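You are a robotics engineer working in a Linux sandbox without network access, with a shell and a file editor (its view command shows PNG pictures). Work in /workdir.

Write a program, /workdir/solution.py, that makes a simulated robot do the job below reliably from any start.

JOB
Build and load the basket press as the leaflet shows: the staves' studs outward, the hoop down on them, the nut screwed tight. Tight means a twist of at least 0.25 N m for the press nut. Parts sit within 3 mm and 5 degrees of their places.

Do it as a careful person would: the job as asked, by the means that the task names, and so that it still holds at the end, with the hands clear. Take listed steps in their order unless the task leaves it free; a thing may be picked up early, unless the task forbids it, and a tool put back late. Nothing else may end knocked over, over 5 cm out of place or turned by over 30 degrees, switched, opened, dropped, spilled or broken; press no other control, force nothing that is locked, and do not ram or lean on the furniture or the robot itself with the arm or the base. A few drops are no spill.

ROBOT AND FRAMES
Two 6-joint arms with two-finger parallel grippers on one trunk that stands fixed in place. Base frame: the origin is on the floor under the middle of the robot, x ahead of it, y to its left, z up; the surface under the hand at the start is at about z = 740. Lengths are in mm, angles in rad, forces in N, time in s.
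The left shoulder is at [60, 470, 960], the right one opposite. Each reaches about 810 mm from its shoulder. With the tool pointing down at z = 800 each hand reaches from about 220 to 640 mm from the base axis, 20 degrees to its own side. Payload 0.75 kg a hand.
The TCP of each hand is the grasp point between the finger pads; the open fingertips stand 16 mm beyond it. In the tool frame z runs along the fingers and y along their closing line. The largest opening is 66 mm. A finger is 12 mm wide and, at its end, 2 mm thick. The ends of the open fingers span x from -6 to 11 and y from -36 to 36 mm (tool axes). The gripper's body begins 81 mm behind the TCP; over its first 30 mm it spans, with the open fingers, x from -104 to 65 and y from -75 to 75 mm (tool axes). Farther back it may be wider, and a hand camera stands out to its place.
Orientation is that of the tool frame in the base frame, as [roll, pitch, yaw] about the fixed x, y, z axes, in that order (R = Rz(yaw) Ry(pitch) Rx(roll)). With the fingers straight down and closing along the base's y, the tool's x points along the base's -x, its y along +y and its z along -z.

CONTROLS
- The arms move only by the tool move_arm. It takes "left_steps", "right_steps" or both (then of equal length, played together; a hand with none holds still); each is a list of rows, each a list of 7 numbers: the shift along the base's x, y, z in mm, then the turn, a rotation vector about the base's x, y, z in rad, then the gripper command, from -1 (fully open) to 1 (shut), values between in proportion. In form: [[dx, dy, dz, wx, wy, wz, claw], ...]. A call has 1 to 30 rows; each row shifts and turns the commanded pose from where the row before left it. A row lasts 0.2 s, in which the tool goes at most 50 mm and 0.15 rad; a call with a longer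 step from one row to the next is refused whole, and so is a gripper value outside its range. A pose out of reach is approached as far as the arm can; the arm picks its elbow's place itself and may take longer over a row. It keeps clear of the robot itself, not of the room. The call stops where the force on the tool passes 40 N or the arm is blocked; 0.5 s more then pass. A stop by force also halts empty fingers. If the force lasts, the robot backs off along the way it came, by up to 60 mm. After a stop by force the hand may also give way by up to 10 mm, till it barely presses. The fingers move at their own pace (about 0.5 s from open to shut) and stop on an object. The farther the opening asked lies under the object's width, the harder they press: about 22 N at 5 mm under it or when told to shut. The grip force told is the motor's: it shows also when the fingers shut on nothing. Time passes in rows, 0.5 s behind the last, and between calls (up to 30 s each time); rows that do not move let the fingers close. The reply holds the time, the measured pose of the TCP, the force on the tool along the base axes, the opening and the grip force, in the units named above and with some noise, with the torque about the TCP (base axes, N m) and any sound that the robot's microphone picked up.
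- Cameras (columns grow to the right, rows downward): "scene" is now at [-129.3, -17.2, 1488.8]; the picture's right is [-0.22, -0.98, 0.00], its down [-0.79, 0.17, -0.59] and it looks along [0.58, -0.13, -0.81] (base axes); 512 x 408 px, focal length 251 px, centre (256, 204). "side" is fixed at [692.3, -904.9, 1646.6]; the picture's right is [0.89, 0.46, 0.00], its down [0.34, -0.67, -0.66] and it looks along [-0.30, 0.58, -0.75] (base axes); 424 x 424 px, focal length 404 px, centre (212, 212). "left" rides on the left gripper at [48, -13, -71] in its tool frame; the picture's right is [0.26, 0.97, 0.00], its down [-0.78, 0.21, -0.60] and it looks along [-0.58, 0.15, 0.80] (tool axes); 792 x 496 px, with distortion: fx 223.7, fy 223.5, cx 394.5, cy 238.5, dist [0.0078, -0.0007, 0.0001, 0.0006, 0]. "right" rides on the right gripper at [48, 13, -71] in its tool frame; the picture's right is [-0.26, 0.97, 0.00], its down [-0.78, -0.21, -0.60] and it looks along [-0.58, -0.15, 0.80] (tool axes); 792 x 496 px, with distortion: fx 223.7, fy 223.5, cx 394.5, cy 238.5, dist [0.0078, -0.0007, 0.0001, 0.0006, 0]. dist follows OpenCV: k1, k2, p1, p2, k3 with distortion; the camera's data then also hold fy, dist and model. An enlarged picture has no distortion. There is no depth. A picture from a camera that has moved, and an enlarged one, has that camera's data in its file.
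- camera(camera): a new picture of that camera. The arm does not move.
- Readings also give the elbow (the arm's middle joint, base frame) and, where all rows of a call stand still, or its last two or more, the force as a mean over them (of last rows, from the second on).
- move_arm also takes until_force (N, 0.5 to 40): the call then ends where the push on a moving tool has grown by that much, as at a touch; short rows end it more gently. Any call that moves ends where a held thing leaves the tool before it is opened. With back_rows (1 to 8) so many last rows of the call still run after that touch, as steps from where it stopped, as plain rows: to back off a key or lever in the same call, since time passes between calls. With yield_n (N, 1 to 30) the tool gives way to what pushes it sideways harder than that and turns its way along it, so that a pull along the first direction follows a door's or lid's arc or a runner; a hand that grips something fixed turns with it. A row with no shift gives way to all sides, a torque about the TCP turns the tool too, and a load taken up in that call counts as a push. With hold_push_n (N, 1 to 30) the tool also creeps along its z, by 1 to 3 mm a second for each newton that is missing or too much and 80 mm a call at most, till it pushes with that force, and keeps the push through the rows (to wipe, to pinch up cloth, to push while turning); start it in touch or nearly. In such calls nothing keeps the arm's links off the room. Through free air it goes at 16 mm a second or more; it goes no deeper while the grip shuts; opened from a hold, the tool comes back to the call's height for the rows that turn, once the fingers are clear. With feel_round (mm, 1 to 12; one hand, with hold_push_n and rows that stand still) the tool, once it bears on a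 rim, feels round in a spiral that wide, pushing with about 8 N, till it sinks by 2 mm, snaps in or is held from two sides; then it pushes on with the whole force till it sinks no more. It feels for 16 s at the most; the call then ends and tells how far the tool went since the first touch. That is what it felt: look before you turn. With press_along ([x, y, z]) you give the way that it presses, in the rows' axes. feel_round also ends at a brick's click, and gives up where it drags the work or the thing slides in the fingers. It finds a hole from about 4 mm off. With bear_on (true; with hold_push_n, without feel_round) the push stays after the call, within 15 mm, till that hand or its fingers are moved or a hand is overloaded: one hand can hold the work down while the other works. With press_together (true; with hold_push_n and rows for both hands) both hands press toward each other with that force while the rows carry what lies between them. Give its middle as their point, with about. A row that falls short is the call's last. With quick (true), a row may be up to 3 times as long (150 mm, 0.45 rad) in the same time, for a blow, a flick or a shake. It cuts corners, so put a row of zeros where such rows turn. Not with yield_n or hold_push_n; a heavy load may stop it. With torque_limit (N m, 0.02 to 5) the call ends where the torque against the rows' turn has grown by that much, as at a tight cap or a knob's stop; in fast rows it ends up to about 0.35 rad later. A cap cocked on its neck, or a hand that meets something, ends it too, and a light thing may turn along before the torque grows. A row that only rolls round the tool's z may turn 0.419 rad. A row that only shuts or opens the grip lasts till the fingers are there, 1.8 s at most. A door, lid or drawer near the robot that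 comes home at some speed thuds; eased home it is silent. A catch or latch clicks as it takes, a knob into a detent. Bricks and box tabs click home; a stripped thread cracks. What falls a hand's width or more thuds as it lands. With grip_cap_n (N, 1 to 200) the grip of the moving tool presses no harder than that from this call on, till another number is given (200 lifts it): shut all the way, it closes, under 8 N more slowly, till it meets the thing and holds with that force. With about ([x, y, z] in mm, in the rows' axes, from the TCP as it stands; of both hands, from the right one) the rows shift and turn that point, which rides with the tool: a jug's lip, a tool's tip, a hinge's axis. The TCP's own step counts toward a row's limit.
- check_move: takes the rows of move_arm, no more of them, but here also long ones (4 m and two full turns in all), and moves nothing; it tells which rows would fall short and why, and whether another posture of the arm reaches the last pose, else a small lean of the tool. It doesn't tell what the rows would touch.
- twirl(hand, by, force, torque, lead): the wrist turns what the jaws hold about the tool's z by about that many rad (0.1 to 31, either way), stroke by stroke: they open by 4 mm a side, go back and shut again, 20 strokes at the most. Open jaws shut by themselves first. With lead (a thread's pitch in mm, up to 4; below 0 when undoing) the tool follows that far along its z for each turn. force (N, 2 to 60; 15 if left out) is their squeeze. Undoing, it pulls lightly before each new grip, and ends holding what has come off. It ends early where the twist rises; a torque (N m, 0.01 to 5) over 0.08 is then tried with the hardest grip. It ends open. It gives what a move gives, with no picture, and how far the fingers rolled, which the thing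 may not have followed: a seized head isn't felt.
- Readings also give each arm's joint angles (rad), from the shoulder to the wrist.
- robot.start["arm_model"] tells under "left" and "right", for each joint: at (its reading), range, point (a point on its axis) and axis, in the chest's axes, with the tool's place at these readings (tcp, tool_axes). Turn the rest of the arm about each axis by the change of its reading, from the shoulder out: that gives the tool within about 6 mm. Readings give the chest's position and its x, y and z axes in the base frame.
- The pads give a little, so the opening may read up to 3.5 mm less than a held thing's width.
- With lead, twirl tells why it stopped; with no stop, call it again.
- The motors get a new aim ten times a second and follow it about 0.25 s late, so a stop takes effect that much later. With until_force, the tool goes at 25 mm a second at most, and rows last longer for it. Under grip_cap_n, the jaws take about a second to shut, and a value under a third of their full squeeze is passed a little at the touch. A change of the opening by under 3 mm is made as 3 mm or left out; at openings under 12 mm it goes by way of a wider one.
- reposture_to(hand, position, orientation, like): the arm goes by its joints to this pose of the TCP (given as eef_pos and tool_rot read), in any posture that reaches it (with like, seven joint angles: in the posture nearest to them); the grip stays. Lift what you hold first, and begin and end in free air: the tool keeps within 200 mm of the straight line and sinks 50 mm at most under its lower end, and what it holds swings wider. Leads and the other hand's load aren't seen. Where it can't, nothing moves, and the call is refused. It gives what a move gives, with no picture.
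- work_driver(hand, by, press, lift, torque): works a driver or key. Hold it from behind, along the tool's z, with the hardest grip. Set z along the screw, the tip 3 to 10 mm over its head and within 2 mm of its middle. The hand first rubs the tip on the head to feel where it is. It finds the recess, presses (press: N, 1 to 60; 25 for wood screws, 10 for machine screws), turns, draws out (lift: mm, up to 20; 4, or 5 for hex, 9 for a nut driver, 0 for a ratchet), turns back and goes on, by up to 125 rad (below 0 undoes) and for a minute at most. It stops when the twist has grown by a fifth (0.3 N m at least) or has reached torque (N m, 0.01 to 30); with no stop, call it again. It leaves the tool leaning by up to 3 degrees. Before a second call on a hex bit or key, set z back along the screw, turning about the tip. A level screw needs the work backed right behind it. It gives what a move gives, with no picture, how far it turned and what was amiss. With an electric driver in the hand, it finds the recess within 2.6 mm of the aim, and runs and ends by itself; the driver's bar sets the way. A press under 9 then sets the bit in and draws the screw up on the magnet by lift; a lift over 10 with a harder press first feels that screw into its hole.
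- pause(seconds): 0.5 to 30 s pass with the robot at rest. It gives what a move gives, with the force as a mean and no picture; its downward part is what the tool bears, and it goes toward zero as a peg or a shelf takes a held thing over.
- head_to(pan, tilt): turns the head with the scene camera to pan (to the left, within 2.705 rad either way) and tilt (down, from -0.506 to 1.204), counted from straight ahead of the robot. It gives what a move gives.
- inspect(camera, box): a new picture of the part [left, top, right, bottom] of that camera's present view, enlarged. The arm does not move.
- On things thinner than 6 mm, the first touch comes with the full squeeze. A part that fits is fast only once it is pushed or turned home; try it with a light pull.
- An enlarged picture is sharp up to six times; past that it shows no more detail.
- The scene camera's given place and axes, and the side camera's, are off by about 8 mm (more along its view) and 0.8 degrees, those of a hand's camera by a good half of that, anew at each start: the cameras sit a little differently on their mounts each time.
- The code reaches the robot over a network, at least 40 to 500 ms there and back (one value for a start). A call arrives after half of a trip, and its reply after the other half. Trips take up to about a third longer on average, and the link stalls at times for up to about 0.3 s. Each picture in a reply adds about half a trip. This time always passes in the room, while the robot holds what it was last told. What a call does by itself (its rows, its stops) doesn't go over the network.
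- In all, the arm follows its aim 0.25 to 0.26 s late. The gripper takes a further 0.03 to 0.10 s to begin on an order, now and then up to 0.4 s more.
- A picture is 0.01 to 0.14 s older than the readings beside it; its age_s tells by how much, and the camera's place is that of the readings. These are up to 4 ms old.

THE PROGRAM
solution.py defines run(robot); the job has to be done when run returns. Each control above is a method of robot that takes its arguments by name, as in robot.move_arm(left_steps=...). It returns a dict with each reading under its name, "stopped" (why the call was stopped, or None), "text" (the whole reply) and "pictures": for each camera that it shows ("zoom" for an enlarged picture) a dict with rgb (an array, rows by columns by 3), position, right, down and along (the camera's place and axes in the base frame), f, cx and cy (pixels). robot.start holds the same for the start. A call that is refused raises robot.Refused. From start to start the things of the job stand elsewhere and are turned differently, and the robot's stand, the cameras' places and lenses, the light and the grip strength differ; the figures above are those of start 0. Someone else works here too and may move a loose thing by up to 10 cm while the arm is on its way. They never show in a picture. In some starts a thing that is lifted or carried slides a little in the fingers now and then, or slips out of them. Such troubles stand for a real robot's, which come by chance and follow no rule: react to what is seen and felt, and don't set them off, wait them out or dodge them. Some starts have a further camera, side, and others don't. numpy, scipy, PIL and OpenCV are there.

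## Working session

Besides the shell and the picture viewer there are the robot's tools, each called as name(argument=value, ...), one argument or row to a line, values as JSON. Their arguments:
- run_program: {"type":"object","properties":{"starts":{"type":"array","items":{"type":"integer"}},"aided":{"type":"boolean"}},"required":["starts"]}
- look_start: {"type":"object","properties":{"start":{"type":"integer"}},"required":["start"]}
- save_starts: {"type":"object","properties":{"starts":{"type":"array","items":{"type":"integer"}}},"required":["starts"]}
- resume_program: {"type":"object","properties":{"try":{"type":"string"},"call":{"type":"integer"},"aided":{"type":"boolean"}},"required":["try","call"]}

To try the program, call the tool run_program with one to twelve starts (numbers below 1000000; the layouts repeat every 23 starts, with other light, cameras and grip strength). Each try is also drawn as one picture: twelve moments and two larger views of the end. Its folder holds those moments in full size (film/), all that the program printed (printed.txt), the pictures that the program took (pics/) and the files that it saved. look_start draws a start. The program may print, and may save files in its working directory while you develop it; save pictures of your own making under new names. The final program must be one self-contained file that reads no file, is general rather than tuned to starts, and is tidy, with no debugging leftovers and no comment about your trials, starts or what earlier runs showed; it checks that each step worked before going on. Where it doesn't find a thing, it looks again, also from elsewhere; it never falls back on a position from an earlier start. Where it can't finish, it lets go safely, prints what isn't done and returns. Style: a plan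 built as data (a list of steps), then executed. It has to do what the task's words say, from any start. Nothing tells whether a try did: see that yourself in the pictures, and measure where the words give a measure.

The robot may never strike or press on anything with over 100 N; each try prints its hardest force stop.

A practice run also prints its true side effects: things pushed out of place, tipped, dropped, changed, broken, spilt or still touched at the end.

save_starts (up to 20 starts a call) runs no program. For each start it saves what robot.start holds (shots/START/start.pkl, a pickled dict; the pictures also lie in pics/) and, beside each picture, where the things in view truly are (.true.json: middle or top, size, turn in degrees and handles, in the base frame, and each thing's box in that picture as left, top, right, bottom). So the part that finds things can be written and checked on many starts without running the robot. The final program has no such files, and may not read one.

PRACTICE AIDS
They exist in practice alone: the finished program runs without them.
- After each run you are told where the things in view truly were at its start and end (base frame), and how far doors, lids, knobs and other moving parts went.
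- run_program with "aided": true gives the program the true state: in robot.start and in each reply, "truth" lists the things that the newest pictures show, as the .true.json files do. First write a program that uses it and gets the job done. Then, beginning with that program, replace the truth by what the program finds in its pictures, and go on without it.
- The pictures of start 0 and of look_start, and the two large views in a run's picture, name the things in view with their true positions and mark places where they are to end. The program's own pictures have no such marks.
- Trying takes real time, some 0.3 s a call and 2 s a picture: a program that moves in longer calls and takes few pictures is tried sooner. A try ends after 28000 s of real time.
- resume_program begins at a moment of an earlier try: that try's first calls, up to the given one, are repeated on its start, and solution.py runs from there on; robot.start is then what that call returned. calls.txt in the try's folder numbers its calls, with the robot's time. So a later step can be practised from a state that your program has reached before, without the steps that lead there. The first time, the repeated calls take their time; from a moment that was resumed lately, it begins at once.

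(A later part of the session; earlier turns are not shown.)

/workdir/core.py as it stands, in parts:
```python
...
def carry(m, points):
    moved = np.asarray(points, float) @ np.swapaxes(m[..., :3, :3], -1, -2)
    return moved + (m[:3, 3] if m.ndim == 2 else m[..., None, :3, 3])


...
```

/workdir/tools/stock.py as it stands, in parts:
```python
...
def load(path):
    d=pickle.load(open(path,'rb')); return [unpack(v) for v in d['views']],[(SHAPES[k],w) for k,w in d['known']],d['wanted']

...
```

View /tmp/d101.jpg

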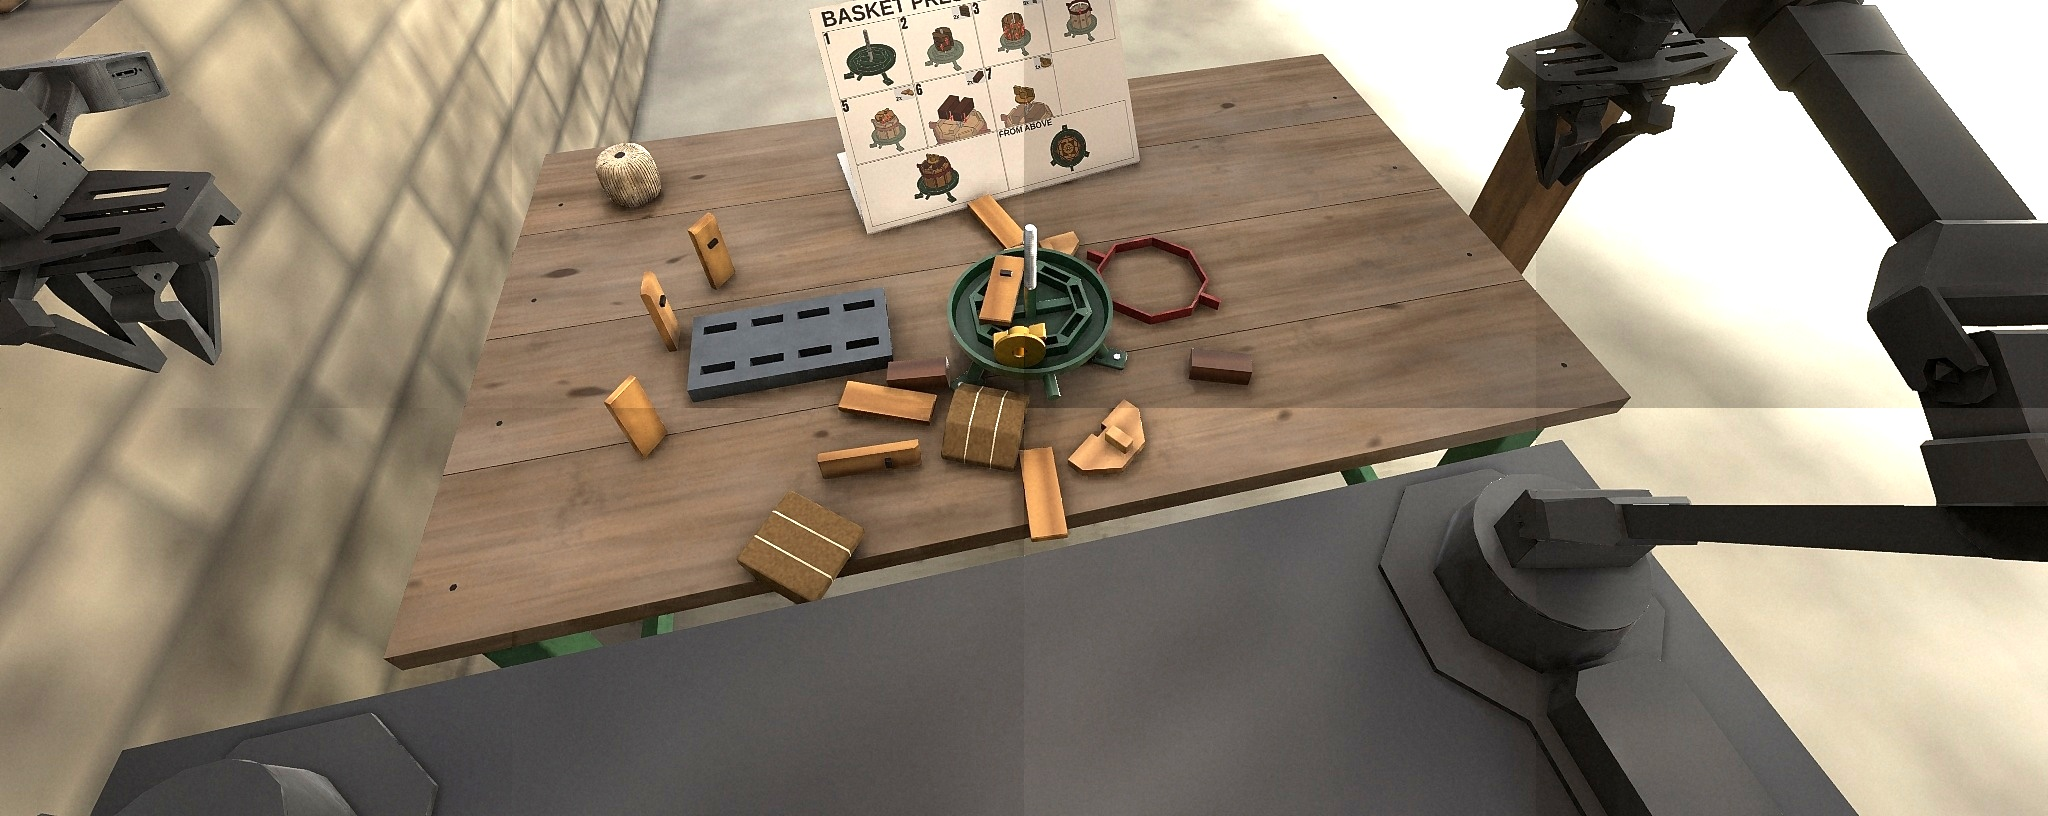

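View /tmp/d102.jpg

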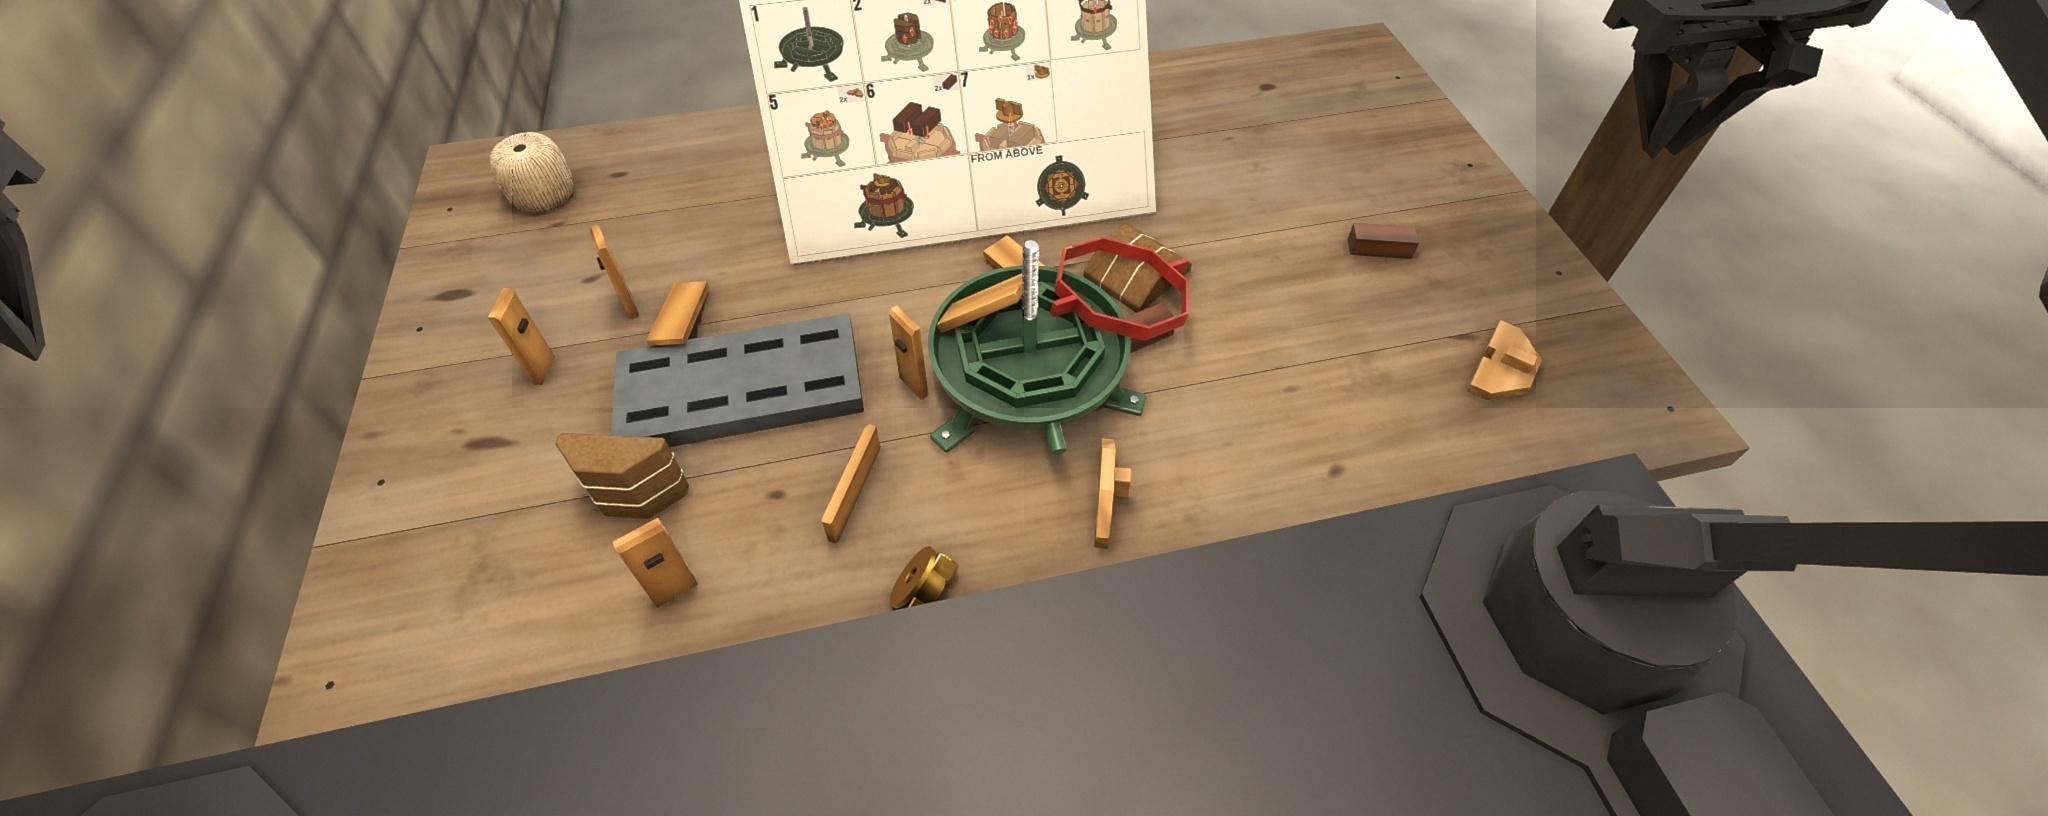

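```bash
cd /workdir
cp -r src /tmp/src_028; cp core.py dev/core_028.py; cat tools/stock.py; cat tools/truth.py; python3 - <<'E'
import pickle,sys
sys.path[:0]=['/workdir/dev']
import harness
d=pickle.load(open('/workdir/runs/029_start102/drop4.pkl','rb'))
for t in d['truth']['things'] if isinstance(d['truth'],dict) else d['truth']: print({k:v for k,v in t.items() if k not in('box',)})
E
```

```text
import sys; sys.path.insert(0,'/workdir/dev')
import harness; from harness import *
def unpack(d): return View(cv2.imdecode(d['png'],1),d['f'],d['centre'],d['camera'],d['screens'])
def load(path):
    d=pickle.load(open(path,'rb')); return [unpack(v) for v in d['views']],[(SHAPES[k],w) for k,w in d['known']],d['wanted']

def odd(things,lay):
    T=truth_things(lay); o=[]
    for t in things:
        u=min(T,key=lambda u:length(u.frame()[:3,3]-t.frame()[:3,3])); e=six(inv(u.where)@t.where); sym=t.kind in('hoop','block','nut')
        if u.kind!=t.kind or length(e[:3])>12 or min(abs(e[5]),abs(abs(e[5])-180) if sym else 999)>4: o.append('%s%s~%s%s'%(t.kind,t.where[:3,3].round(),u.kind,e.round()))
    return o
if __name__=='__main__':
    for path in sys.argv[1:]:
        V,K,W=load(path); t0=time.time(); things,missing=inventory(V,K,W,K[0][1][1,3])
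        print(path,len(V),missing,*odd(things,int(path.split('start')[1].split('/')[0])%23),'%.0fs'%(time.time()-t0),flush=True)
        cv2.imwrite('/tmp/stock.jpg',overlay(V[0],K+[t.body() for t in things]))
    import resource; print('MB',resource.getrusage(resource.RUSAGE_SELF).ru_maxrss//1024)
import json,glob,sys
def truth(s):
    T={}
    for f in glob.glob(f'/workdir/shots/{s}/pics/*.true.json'):
        for t in json.load(open(f))['things']:
            T[(t['name'],tuple(t['centre']))]=t
    return [T[k] for k in sorted(T)]
if __name__=='__main__':
    import pickle
    for s in range(23):
        T=truth(s)
        d=pickle.load(open(f'/workdir/shots/{s}/start.pkl','rb'))
        print(s,len(T),'chest',d['chest position'],'L',d['left_eef_pos'],'R',d['right_eef_pos'], list(d['pictures']), d['pictures']['left']['f'],d['pictures']['left']['rgb'].shape, d['pictures']['scene']['f'])
        print('   ',' '.join(f"{t['name'].split()[1][:3]}({t['centre'][0]:.0f},{t['centre'][1]:.0f},{t['yaw']:.0f})" for t in T), set(t['foot_top_z'][0] for t in T), set((t['name'][-3:],tuple(t['size'])) for t in T) if s<3 else '', set(t['tilt'] for t in T))
{'name': 'oak stave', 'centre': [578.0, 186.0, 756.0], 'size': [36.0, 15.0, 104.0], 'yaw': -100.0, 'tilt': 76, 'foot_top_z': [735.0, 776.0]}
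{'name': 'oak stave', 'centre': [274.0, 190.0, 792.0], 'size': [36.0, 15.0, 104.0], 'yaw': -68.0, 'tilt': 0, 'foot_top_z': [740.0, 844.0]}
{'name': 'oak stave', 'centre': [458.0, -115.0, 830.0], 'size': [36.0, 15.0, 104.0], 'yaw': -35.0, 'tilt': 49, 'foot_top_z': [787.0, 872.0]}
{'name': 'oak stave', 'centre': [566.0, -180.0, 746.0], 'size': [36.0, 15.0, 104.0], 'yaw': 121.0, 'tilt': 86, 'foot_top_z': [735.0, 757.0]}
{'name': 'oak stave', 'centre': [340.0, 35.0, 758.0], 'size': [36.0, 15.0, 104.0], 'yaw': 57.0, 'tilt': 90, 'foot_top_z': [740.0, 776.0]}
{'name': 'oak stave', 'centre': [545.0, 320.0, 792.0], 'size': [36.0, 15.0, 104.0], 'yaw': -14.0, 'tilt': 0, 'foot_top_z': [740.0, 844.0]}
{'name': 'oak stave', 'centre': [444.0, -35.0, 792.0], 'size': [36.0, 15.0, 104.0], 'yaw': -152.0, 'tilt': 0, 'foot_top_z': [740.0, 844.0]}
{'name': 'oak stave', 'centre': [615.0, 244.0, 792.0], 'size': [36.0, 15.0, 104.0], 'yaw': -164.0, 'tilt': 0, 'foot_top_z': [740.0, 844.0]}
{'name': 'iron hoop', 'centre': [477.0, -257.0, 802.0], 'size': [184.0, 132.0, 16.0], 'yaw': -67.0, 'tilt': 15, 'foot_top_z': [770.0, 834.0]}
{'name': 'pomace parcel', 'centre': [545.0, -299.0, 758.0], 'size': [92.0, 37.0, 80.0], 'yaw': -57.0, 'tilt': 90, 'foot_top_z': [740.0, 777.0]}
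{'name': 'half board', 'centre': [281.0, -193.0, 765.0], 'size': [101.0, 50.0, 27.0], 'yaw': -19.0, 'tilt': 90, 'foot_top_z': [740.0, 790.0]}
{'name': 'press block', 'centre': [456.0, -274.0, 753.0], 'size': [26.0, 68.0, 26.0], 'yaw': 134.0, 'tilt': 90, 'foot_top_z': [740.0, 766.0]}
{'name': 'pomace parcel', 'centre': [374.0, 228.0, 780.0], 'size': [92.0, 37.0, 80.0], 'yaw': 74.0, 'tilt': 0, 'foot_top_z': [740.0, 820.0]}
{'name': 'half board', 'centre': [336.0, -625.0, 753.0], 'size': [101.0, 50.0, 27.0], 'yaw': 133.0, 'tilt': 0, 'foot_top_z': [740.0, 767.0]}
{'name': 'press block', 'centre': [522.0, -578.0, 753.0], 'size': [26.0, 68.0, 26.0], 'yaw': -18.0, 'tilt': 0, 'foot_top_z': [740.0, 766.0]}
{'name': 'press nut', 'centre': [228.0, -16.0, 756.0], 'size': [60.0, 53.0, 32.0], 'yaw': 139.0, 'tilt': 124, 'foot_top_z': [721.0, 791.0]}
```

```bash
cd /workdir && wc -l src/*.py core.py && ls tools dev
```

```text
   175 src/1_geo.py
   121 src/2_parts.py
   180 src/3_views.py
   182 src/4_find.py
   250 src/5_arms.py
   118 src/6_rig.py
   262 src/7_plan.py
   133 src/8_survey.py
   368 src/9_job.py
  1789 core.py
  3578 total
dev:
__pycache__
b1.pkl
b2.pkl
bundle.py
cams0.pkl
core_028.py
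draw.py
drops.py
f0.py
f1.py
f2.py
f3.py
f4.py
f5.py
g0.py
g1.py
g2.py
g3.py
g4.py
g5.py
g6.py
geo.py
harness.py
kin.py
par.py
rig0.py
tracing.py
wrapper.py

tools:
__pycache__
bias.py
brief.sh
build.sh
det.py
ed.py
feas.py
feasall.sh
inserts.py
mont.py
offl.py
pic.py
reach0.py
shares.py
slides.py
smoke.py
stock.py
truth.py
```

```bash
cd /workdir && cat src/1_geo.py src/2_parts.py
```

```text
"""Build and load the basket press with two arms, guided by edge models of its parts."""
from collections import namedtuple
from copy import copy
from functools import lru_cache
from itertools import cycle, product

import cv2
import numpy as np
from scipy.optimize import least_squares
from scipy.spatial import ConvexHull
from scipy.spatial.transform import Rotation

cv2.setNumThreads(1)
PI = np.pi


# ---------------------------------------------------------------- poses (4 x 4, mm and rad)

def pose(rot=np.eye(3), at=(0, 0, 0)):
    rot, at = np.asarray(rot), np.asarray(at)
    m = np.zeros(np.broadcast_shapes(rot.shape[:-2], at.shape[:-1]) + (4, 4))
    m[..., :3, :3], m[..., :3, 3], m[..., 3, 3] = rot, at, 1
    return m


def shift(x=0.0, y=0.0, z=0.0):
    return pose(at=np.stack(np.broadcast_arrays(x, y, z), -1))


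def turn(axis, angle):
    i, j = {"x": (1, 2), "y": (2, 0), "z": (0, 1)}[axis]
    m = np.zeros(np.shape(angle) + (4, 4)) + np.eye(4)
    m[..., i, i] = m[..., j, j] = np.cos(angle)
    m[..., j, i], m[..., i, j] = np.sin(angle), -np.sin(angle)
    return m


def inv(m):
    back = np.swapaxes(m[..., :3, :3], -1, -2)
    return pose(back, -(back @ m[..., :3, 3:])[..., 0])


def carry(m, points):
    moved = np.asarray(points, float) @ np.swapaxes(m[..., :3, :3], -1, -2)
    return moved + (m[:3, 3] if m.ndim == 2 else m[..., None, :3, 3])


def twist(six):
    """The pose that shifts by the first three numbers and turns by the last three."""
    six = np.array(six, float)
    return pose(Rotation.from_rotvec(six[..., 3:]).as_matrix(), six[..., :3])


def untwist(m):
    return np.concatenate([m[..., :3, 3], Rotation.from_matrix(m[..., :3, :3]).as_rotvec()], -1)


def levelled(where, height):
    """A pose without its tilt, at a given height."""
    return shift(*where[:2, 3], height) @ turn("z", np.arctan2(where[1, 0], where[0, 0]))


def beside(where, offset):
    """A pose moved by an offset along its own heading, across it, and straight up."""
    return shift(*levelled(where, 0)[:3, :3] @ offset) @ where


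def length(v):
    return np.linalg.norm(v, axis=-1)


def unit(v):
    return v / np.maximum(length(v), 1e-9)[..., None]


# ---------------------------------------------------------------- solid models

def prism(outline, *heights):
    return np.array([(x, y, z) for x, y in outline for z in heights], float)


def cuboid(x0, x1, y0, y1, z0, z1):
    return prism([(x0, y0), (x1, y0), (x1, y1), (x0, y1)], z0, z1)


def lathe(*profile, sides=24):
    """The convex solid through circles of the given (radius, height)."""
    a = (np.arange(sides) + 0.5) * 2 * PI / sides
    return np.vstack([prism(r * np.c_[np.cos(a), np.sin(a)], z) for r, z in profile])


def around(solid, count):
    return [carry(turn("z", 2 * PI * k / count), solid) for k in range(count)]


def ring(*profile, sides):
    """A many-sided ring with a convex section of (apothem, height) points."""
    return around([(r, s * r * np.tan(PI / sides), z) for r, z in profile for s in (-1, 1)], sides)


def wall(inner, outer, z0, z1, sides):
    return ring((inner, z0), (outer, z0), (outer, z1), (inner, z1), sides=sides)


def mirrored(solid):
    return [np.array(solid, float), np.array(solid) * (-1.0, 1, 1)]


class Bulk:
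    """A union of convex solids."""

    def __init__(self, solids):
        self.solids = list(solids)
        planes = [np.unique(ConvexHull(solid).equations.round(6), axis=0) for solid in self.solids]
        self.planes = np.vstack(planes)
        self.first = np.cumsum([0] + [len(p) for p in planes[:-1]])
        self.corners = np.vstack(self.solids)
        self.low, self.high = self.corners.min(0), self.corners.max(0)
        self.middle = (self.low + self.high) / 2
        self.radius = length(self.corners - self.middle).max()

    def distance(self, points):
        """A lower bound of each point's distance, negative inside."""
        heights = self.planes[:, :3] @ points.T + self.planes[:, 3:]
        return np.maximum.reduceat(heights, self.first).min(0) if len(points) else np.zeros(0)

    def hides(self, eye, points, grow=-0.15):
        """Which of the points this bulk, grown by some mm, hides from the eye."""
        rays = points - eye
        near = length(np.cross(rays, self.middle - eye)) < (self.radius + 5) * length(rays)
        hidden = np.zeros(len(points), bool)
        if near.any():
            height = (self.planes[:, :3] @ eye + self.planes[:, 3] - grow)[:, None]
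            slope = self.planes[:, :3] @ rays[near].T + 1e-12
            cut = -height / slope
            enter = np.maximum.reduceat(np.where(slope < 0, cut, 0), self.first)
            leave = np.minimum.reduceat(np.where(slope > 0, cut, 1), self.first)
            hidden[near] = (enter < np.minimum(leave, 1)).any(0)
        return hidden


class Shape(Bulk):
    """A bulk with points along the edges that a camera can see, and a plainer bulk to keep clear of."""

    def __init__(self, solids, step=2.0, plain=None):
        super().__init__(solids)
        self.bulk = Bulk(plain) if plain else self
        rng, rows = np.random.default_rng(0), []
        volumes = np.array([ConvexHull(solid).volume for solid in self.solids])
        self.inside = np.array([rng.dirichlet(np.full(len(self.solids[k]), 0.5)) @ self.solids[k]
                                for k in rng.choice(len(volumes), 60, p=volumes / volumes.sum())])
        for solid in self.solids:
            hull = ConvexHull(solid)
            for i, k in np.ndindex(hull.neighbors.shape):
                j = hull.neighbors[i, k]
                n1, n2 = hull.equations[[i, j], :3]
                if j > i and n1 @ n2 < 0.9999:
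                    a, b = solid[np.delete(hull.simplices[i], k)]
                    count = max(1, round(length(b - a) / step))
                    rows += [(a + (b - a) * (s + 0.5) / count, unit(b - a), n1, n2) for s in range(count)]
        points, along, n1, n2 = np.array(rows).transpose(1, 0, 2)
        filled = np.mean([self.distance(points + 0.3 * (np.cos(a) * n1 + np.sin(a) * np.cross(along, n1))) < 0
                          for a in (np.arange(72) + 0.5) * PI / 36], axis=0)
        crease = np.abs(filled - 0.5) > 0.06
        keep = (filled < 0.9) & (crease | ((filled < 0.49) & ((n1 * n2).sum(1) > 0.8)))
        self.points, self.along, self.n1, self.n2, self.crease = (a[keep] for a in (points, along, n1, n2, crease))

    def edges(self, eye):
        """The numbers of the edge points that are in sight of the eye."""
        rays = eye - self.points
        outline = (self.n1 * rays).sum(1) * (self.n2 * rays).sum(1) < 0
        index = np.flatnonzero(self.crease | outline)
        return index[~self.hides(eye, self.points[index])]


# ---------------------------------------------------------------- the things of the job

BENCH = 740.0                             # the bench top, in the base frame
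FLOOR, RING, SPINDLE = 50.0, 66.0, 188.5  # the press's floor, its ring of slots, its spindle's tip
LEAFLET_LEAN = 0.4


def press_shape():
    gusset = prism([(51.6, 18.4), (62.3, 18.4), (62.3, 25.8), (51.6, 21.37)], FLOOR, RING)
    gusset = np.vstack([gusset, carry(turn("z", PI / 4), gusset * (1, -1, 1))])
    feet = around(cuboid(80.5, 117.3, -11.9, 11.9, 0, 6.5), 3)
    return Shape(wall(48.7, 51.6, FLOOR, RING, 8) + wall(62.3, 66.8, FLOOR, RING, 8) + around(gusset, 8)
                 + ring((86.8, FLOOR), (93.2, FLOOR), (95.8, 64), (90.5, 64), sides=40)
                 + [lathe((93.48, FLOOR), (60, 38), sides=40), lathe((6.95, FLOOR), (6.95, 98.7)),
                    lathe((7.1, 98.7), (7.1, SPINDLE - 2), (5.1, SPINDLE)),
                    cuboid(-5.6, 5.6, -48.7, 48.7, FLOOR, 61.5)] + feet,
                 3, feet + [lathe((60, 0), (97, 45), (97, RING), sides=16), cuboid(-118, -90, -7, 7, 38, 56),
                            lathe((7.3, RING), (7.3, SPINDLE), sides=12)])


def rack_shape():
    xs = [-115] + [55 * k + s for k in (-1.5, -0.5, 0.5, 1.5) for s in (-19, 19)] + [115]
    bars = [cuboid(-115, 115, a, b, 0, 23.7) for a, b in ((-55, -36), (-24, 24), (36, 55))]
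    posts = [cuboid(a, b, y - 6, y + 6, 0, 23.7) for a, b in zip(xs[::2], xs[1::2]) for y in (-30, 30)]
    return Shape(bars + posts, 3, [cuboid(-115, 115, -55, 55, 0, 24)])


SHAPES = {
    "press": press_shape(),
    "rack": rack_shape(),
    "leaflet": Shape([np.vstack([cuboid(0, 200, -216, 216, 0, 1), cuboid(110, 125, -216, 216, 280, 281)])], 8),
    "parcel": Shape([np.vstack(mirrored(prism([(45.5, -18), (45.5, -7.5), (19.6, 18.4)], 0.4, 79)))]),
    "stave": Shape([np.vstack(mirrored([(17.85, y, z) for y, z in
                                        ((-4.9, 0), (4.9, 0), (4.9, 98.5), (2, 104), (-4.9, 104))])),
                    cuboid(-6.8, 6.8, 4.9, 9.8, 67.7, 73.6)]),
    "hoop": Shape(wall(63, 66.1, 0, 15.6, 8) + mirrored(cuboid(66.1, 91.8, -3, 3, 0, 15.6)), 3),
    "board": Shape(mirrored(prism([(8.4, -24.9), (50.4, -24.9), (50.4, -4.8), (20.8, 24.8), (8.4, 24.8)], 0, 11.8))
                   + [cuboid(-8.4, 8.4, -17.3, 24.8, 0, 11.8), cuboid(-6.7, 6.7, -9.4, 18, 11.8, 26.3)]),
    "block": Shape([cuboid(-12.9, 12.9, -33.8, 33.8, 0, 25.6)]),
    "nut": Shape([lathe((28.1, 0), (28.1, 3.7), sides=32), lathe((13.1, 3.7), (13.1, 24))]
                 + wall(7.1, 13, 24, 25.9, 24) + mirrored(cuboid(11.2, 29.5, -2.9, 2.9, 10.4, 30.8))),
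}

# How the two log tints (red over blue, green over both) of each thing differ from the bench's.
TINTS = {"press": (-0.4, 0.5), "rack": (-0.55, 0.0), "parcel": (0.24, 0.09),
         "stave": (0.38, 0.11), "hoop": (0.3, -0.45), "board": (0.2, 0.07), "block": (0.05, -0.13), "nut": (0.5, 0.3)}

DOWN = turn("y", PI)                      # the tool with its fingers straight down
PAD = np.array([4.0, 0.0, 9.0])           # the middle of the finger pads, in the tool frame

Grasp = namedtuple("Grasp", "pose width gap cost seating")  # seating: a further cost for work in the press
Kind = namedtuple("Kind", "grasps rests seats twins entries gate slack play leeway berth", defaults=[0])


def pinches(point, heading, width, gap, leans, cost=0.0, seating=0.0):
    """Grasps with the pads at a point of a part: both ways round, leaning about the closing line."""
    return [Grasp(shift(*point) @ turn("z", heading + flip) @ DOWN @ turn("y", np.radians(lean)) @ shift(*-PAD),
                  width, gap, cost, seating) for flip in (0, PI) for lean in leans]


LEANS = range(-75, 76, 15)
SAME, HALF_TURN = np.eye(4), turn("z", PI)


def telltale(kind, count, turns):
    """The last solids of a shape, the rest of it, and turns of the part that only those solids tell apart."""
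    solids = SHAPES[kind].solids
    return Shape(solids[-count:], 1.5), Bulk(solids[:-count]), np.array(turns)


TELLTALES = {"stave": telltale("stave", 1, [end @ side for end in (SAME, shift(z=104) @ DOWN) for side in (SAME, HALF_TURN)]),
             "press": telltale("press", 4, turn("z", np.arange(8) * PI / 4)),
             "hoop": telltale("hoop", 2, turn("z", np.arange(4) * PI / 4)),
             "nut": telltale("nut", 2, turn("z", np.arange(18) * PI / 18))}

HUB_GRASP = pinches((0, 0, 16), 0, 26, 7, [0])[0]
PITCH, NUT_HOME, TIGHT = 2.0, FLOOR + 118, 0.45   # the thread's pitch, the blocks' top, the twist aimed at (N m)

# grasps: in the part's frame. rests: how it can lie on the bench. seats: its places in the press's frame.
# twins: turns that make no difference there. entries: where it may hover before it goes in, from its seat.
# gate: the height over its seat at which it gets narrow. slack: how well it has to be centred there.
# play: how far off it may seem when it is down. leeway: how far off it may be once it is let go.
# berth: how much farther from the spindle it passes the gate.
KINDS = {
    "parcel": Kind(
        grasps=[g for x in (-15, 0, 15) for g in pinches((x, 0, 71), 0, 36.4, 5, LEANS, 0.3 * (x != 0))
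                + pinches((x, 0, 76), 0, 36.4, 4, LEANS, 1.2)],
        rests=[SAME], seats=[turn("z", side * PI / 2) @ shift(0, 27.5, FLOOR) for side in (1, -1)],
        twins=[SAME], entries=[(0, 16, 34), (0, 6, 100)], gate=16, slack=1.0, play=1.2, leeway=2.1),
    "stave": Kind(
        grasps=pinches((0, 0, 92), 0, 10, 7, LEANS) + pinches((0, 0, 91), PI / 2, 36, 5, LEANS, 2.5, 4)
        + [g for x in (-10, 10) for g in pinches((x, 0, 94), 0, 10, 7, (-68, -52, 52, 68), 0.6)]
        + [g for y, z in product((-5, 5), (30, 55, 85))
           for g in pinches((0, y, z), PI / 2, 36, 5, range(-150, 151, 12), 3, 5)],
        rests=[SAME, shift(0, 52, 4.9) @ turn("x", PI / 2), shift(0, -52, 4.9) @ turn("x", 0.072 - PI / 2)],
        seats=[turn("z", k * PI / 4) @ shift(0, 57, FLOOR) for k in range(8)],
        twins=[SAME], entries=[(0, 18, 36), (0, 0, 40), (0, 0, 120)], gate=16, slack=0.7, play=3.5, leeway=2.4),
    "hoop": Kind(
        grasps=[g for x in (-77, 77) for g in pinches((x, 0, 9.5), 0, 6, 6, LEANS)]
        + [g for a in np.arange(8) * PI / 4 if abs(np.cos(a)) < 0.9
           for g in pinches((64.5 * np.cos(a), 64.5 * np.sin(a), 9.5), a + PI / 2, 3, 6, LEANS, 1.0)],
        rests=[SAME], seats=[turn("z", PI / 2) @ shift(z=FLOOR + 73.8)],
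        twins=[SAME, HALF_TURN], entries=[(0, 0, 52), (0, 0, 80)], gate=29, slack=1.2, play=4.5, leeway=2.2),
    "board": Kind(
        grasps=[g for y in (-1.5, 5) for g in pinches((0, y, 21), PI / 2, 13.4, 6, LEANS, 0.7 * (y > 0))],
        rests=[SAME], seats=[turn("z", side * PI / 2) @ shift(0, 25.5, FLOOR + 80) for side in (1, -1)],
        twins=[SAME], entries=[(0, 14, 42), (0, 0, 75)], gate=24, slack=0.8, play=3.0, leeway=2.2),
    "block": Kind(
        grasps=[g for y in (-21, 21) for g in pinches((0, y, 24), PI / 2, 26, 4, LEANS, 0.2)]
        + pinches((0, 0, 16), PI / 2, 26, 6, LEANS),
        rests=[SAME], seats=[shift(-side / 2, side * 21.3, FLOOR + 92) @ turn("z", PI / 2) for side in (1, -1)],
        twins=[SAME, HALF_TURN], entries=[(12, 0, 32), (-12, 0, 32), (0, 0, 62)], gate=14.5, slack=0.9, play=1.4,
        leeway=1.6, berth=1.5),
    "nut": Kind(
        grasps=[g for a in (-0.45, 0, 0.45) for g in pinches((0, 0, 16), a, 26, 6, LEANS, 2 * abs(a))]
        + [g for x in (-22, 22) for g in pinches((x, 0, 23), 0, 6, 6, LEANS, 2.0)],
        rests=[SAME], seats=[shift(z=SPINDLE - 9)],
        twins=[turn("z", k * PI / 6) for k in range(12)], entries=[(0, 0, 28)], gate=9, slack=0.7, play=2.0, leeway=2.2),
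}
```

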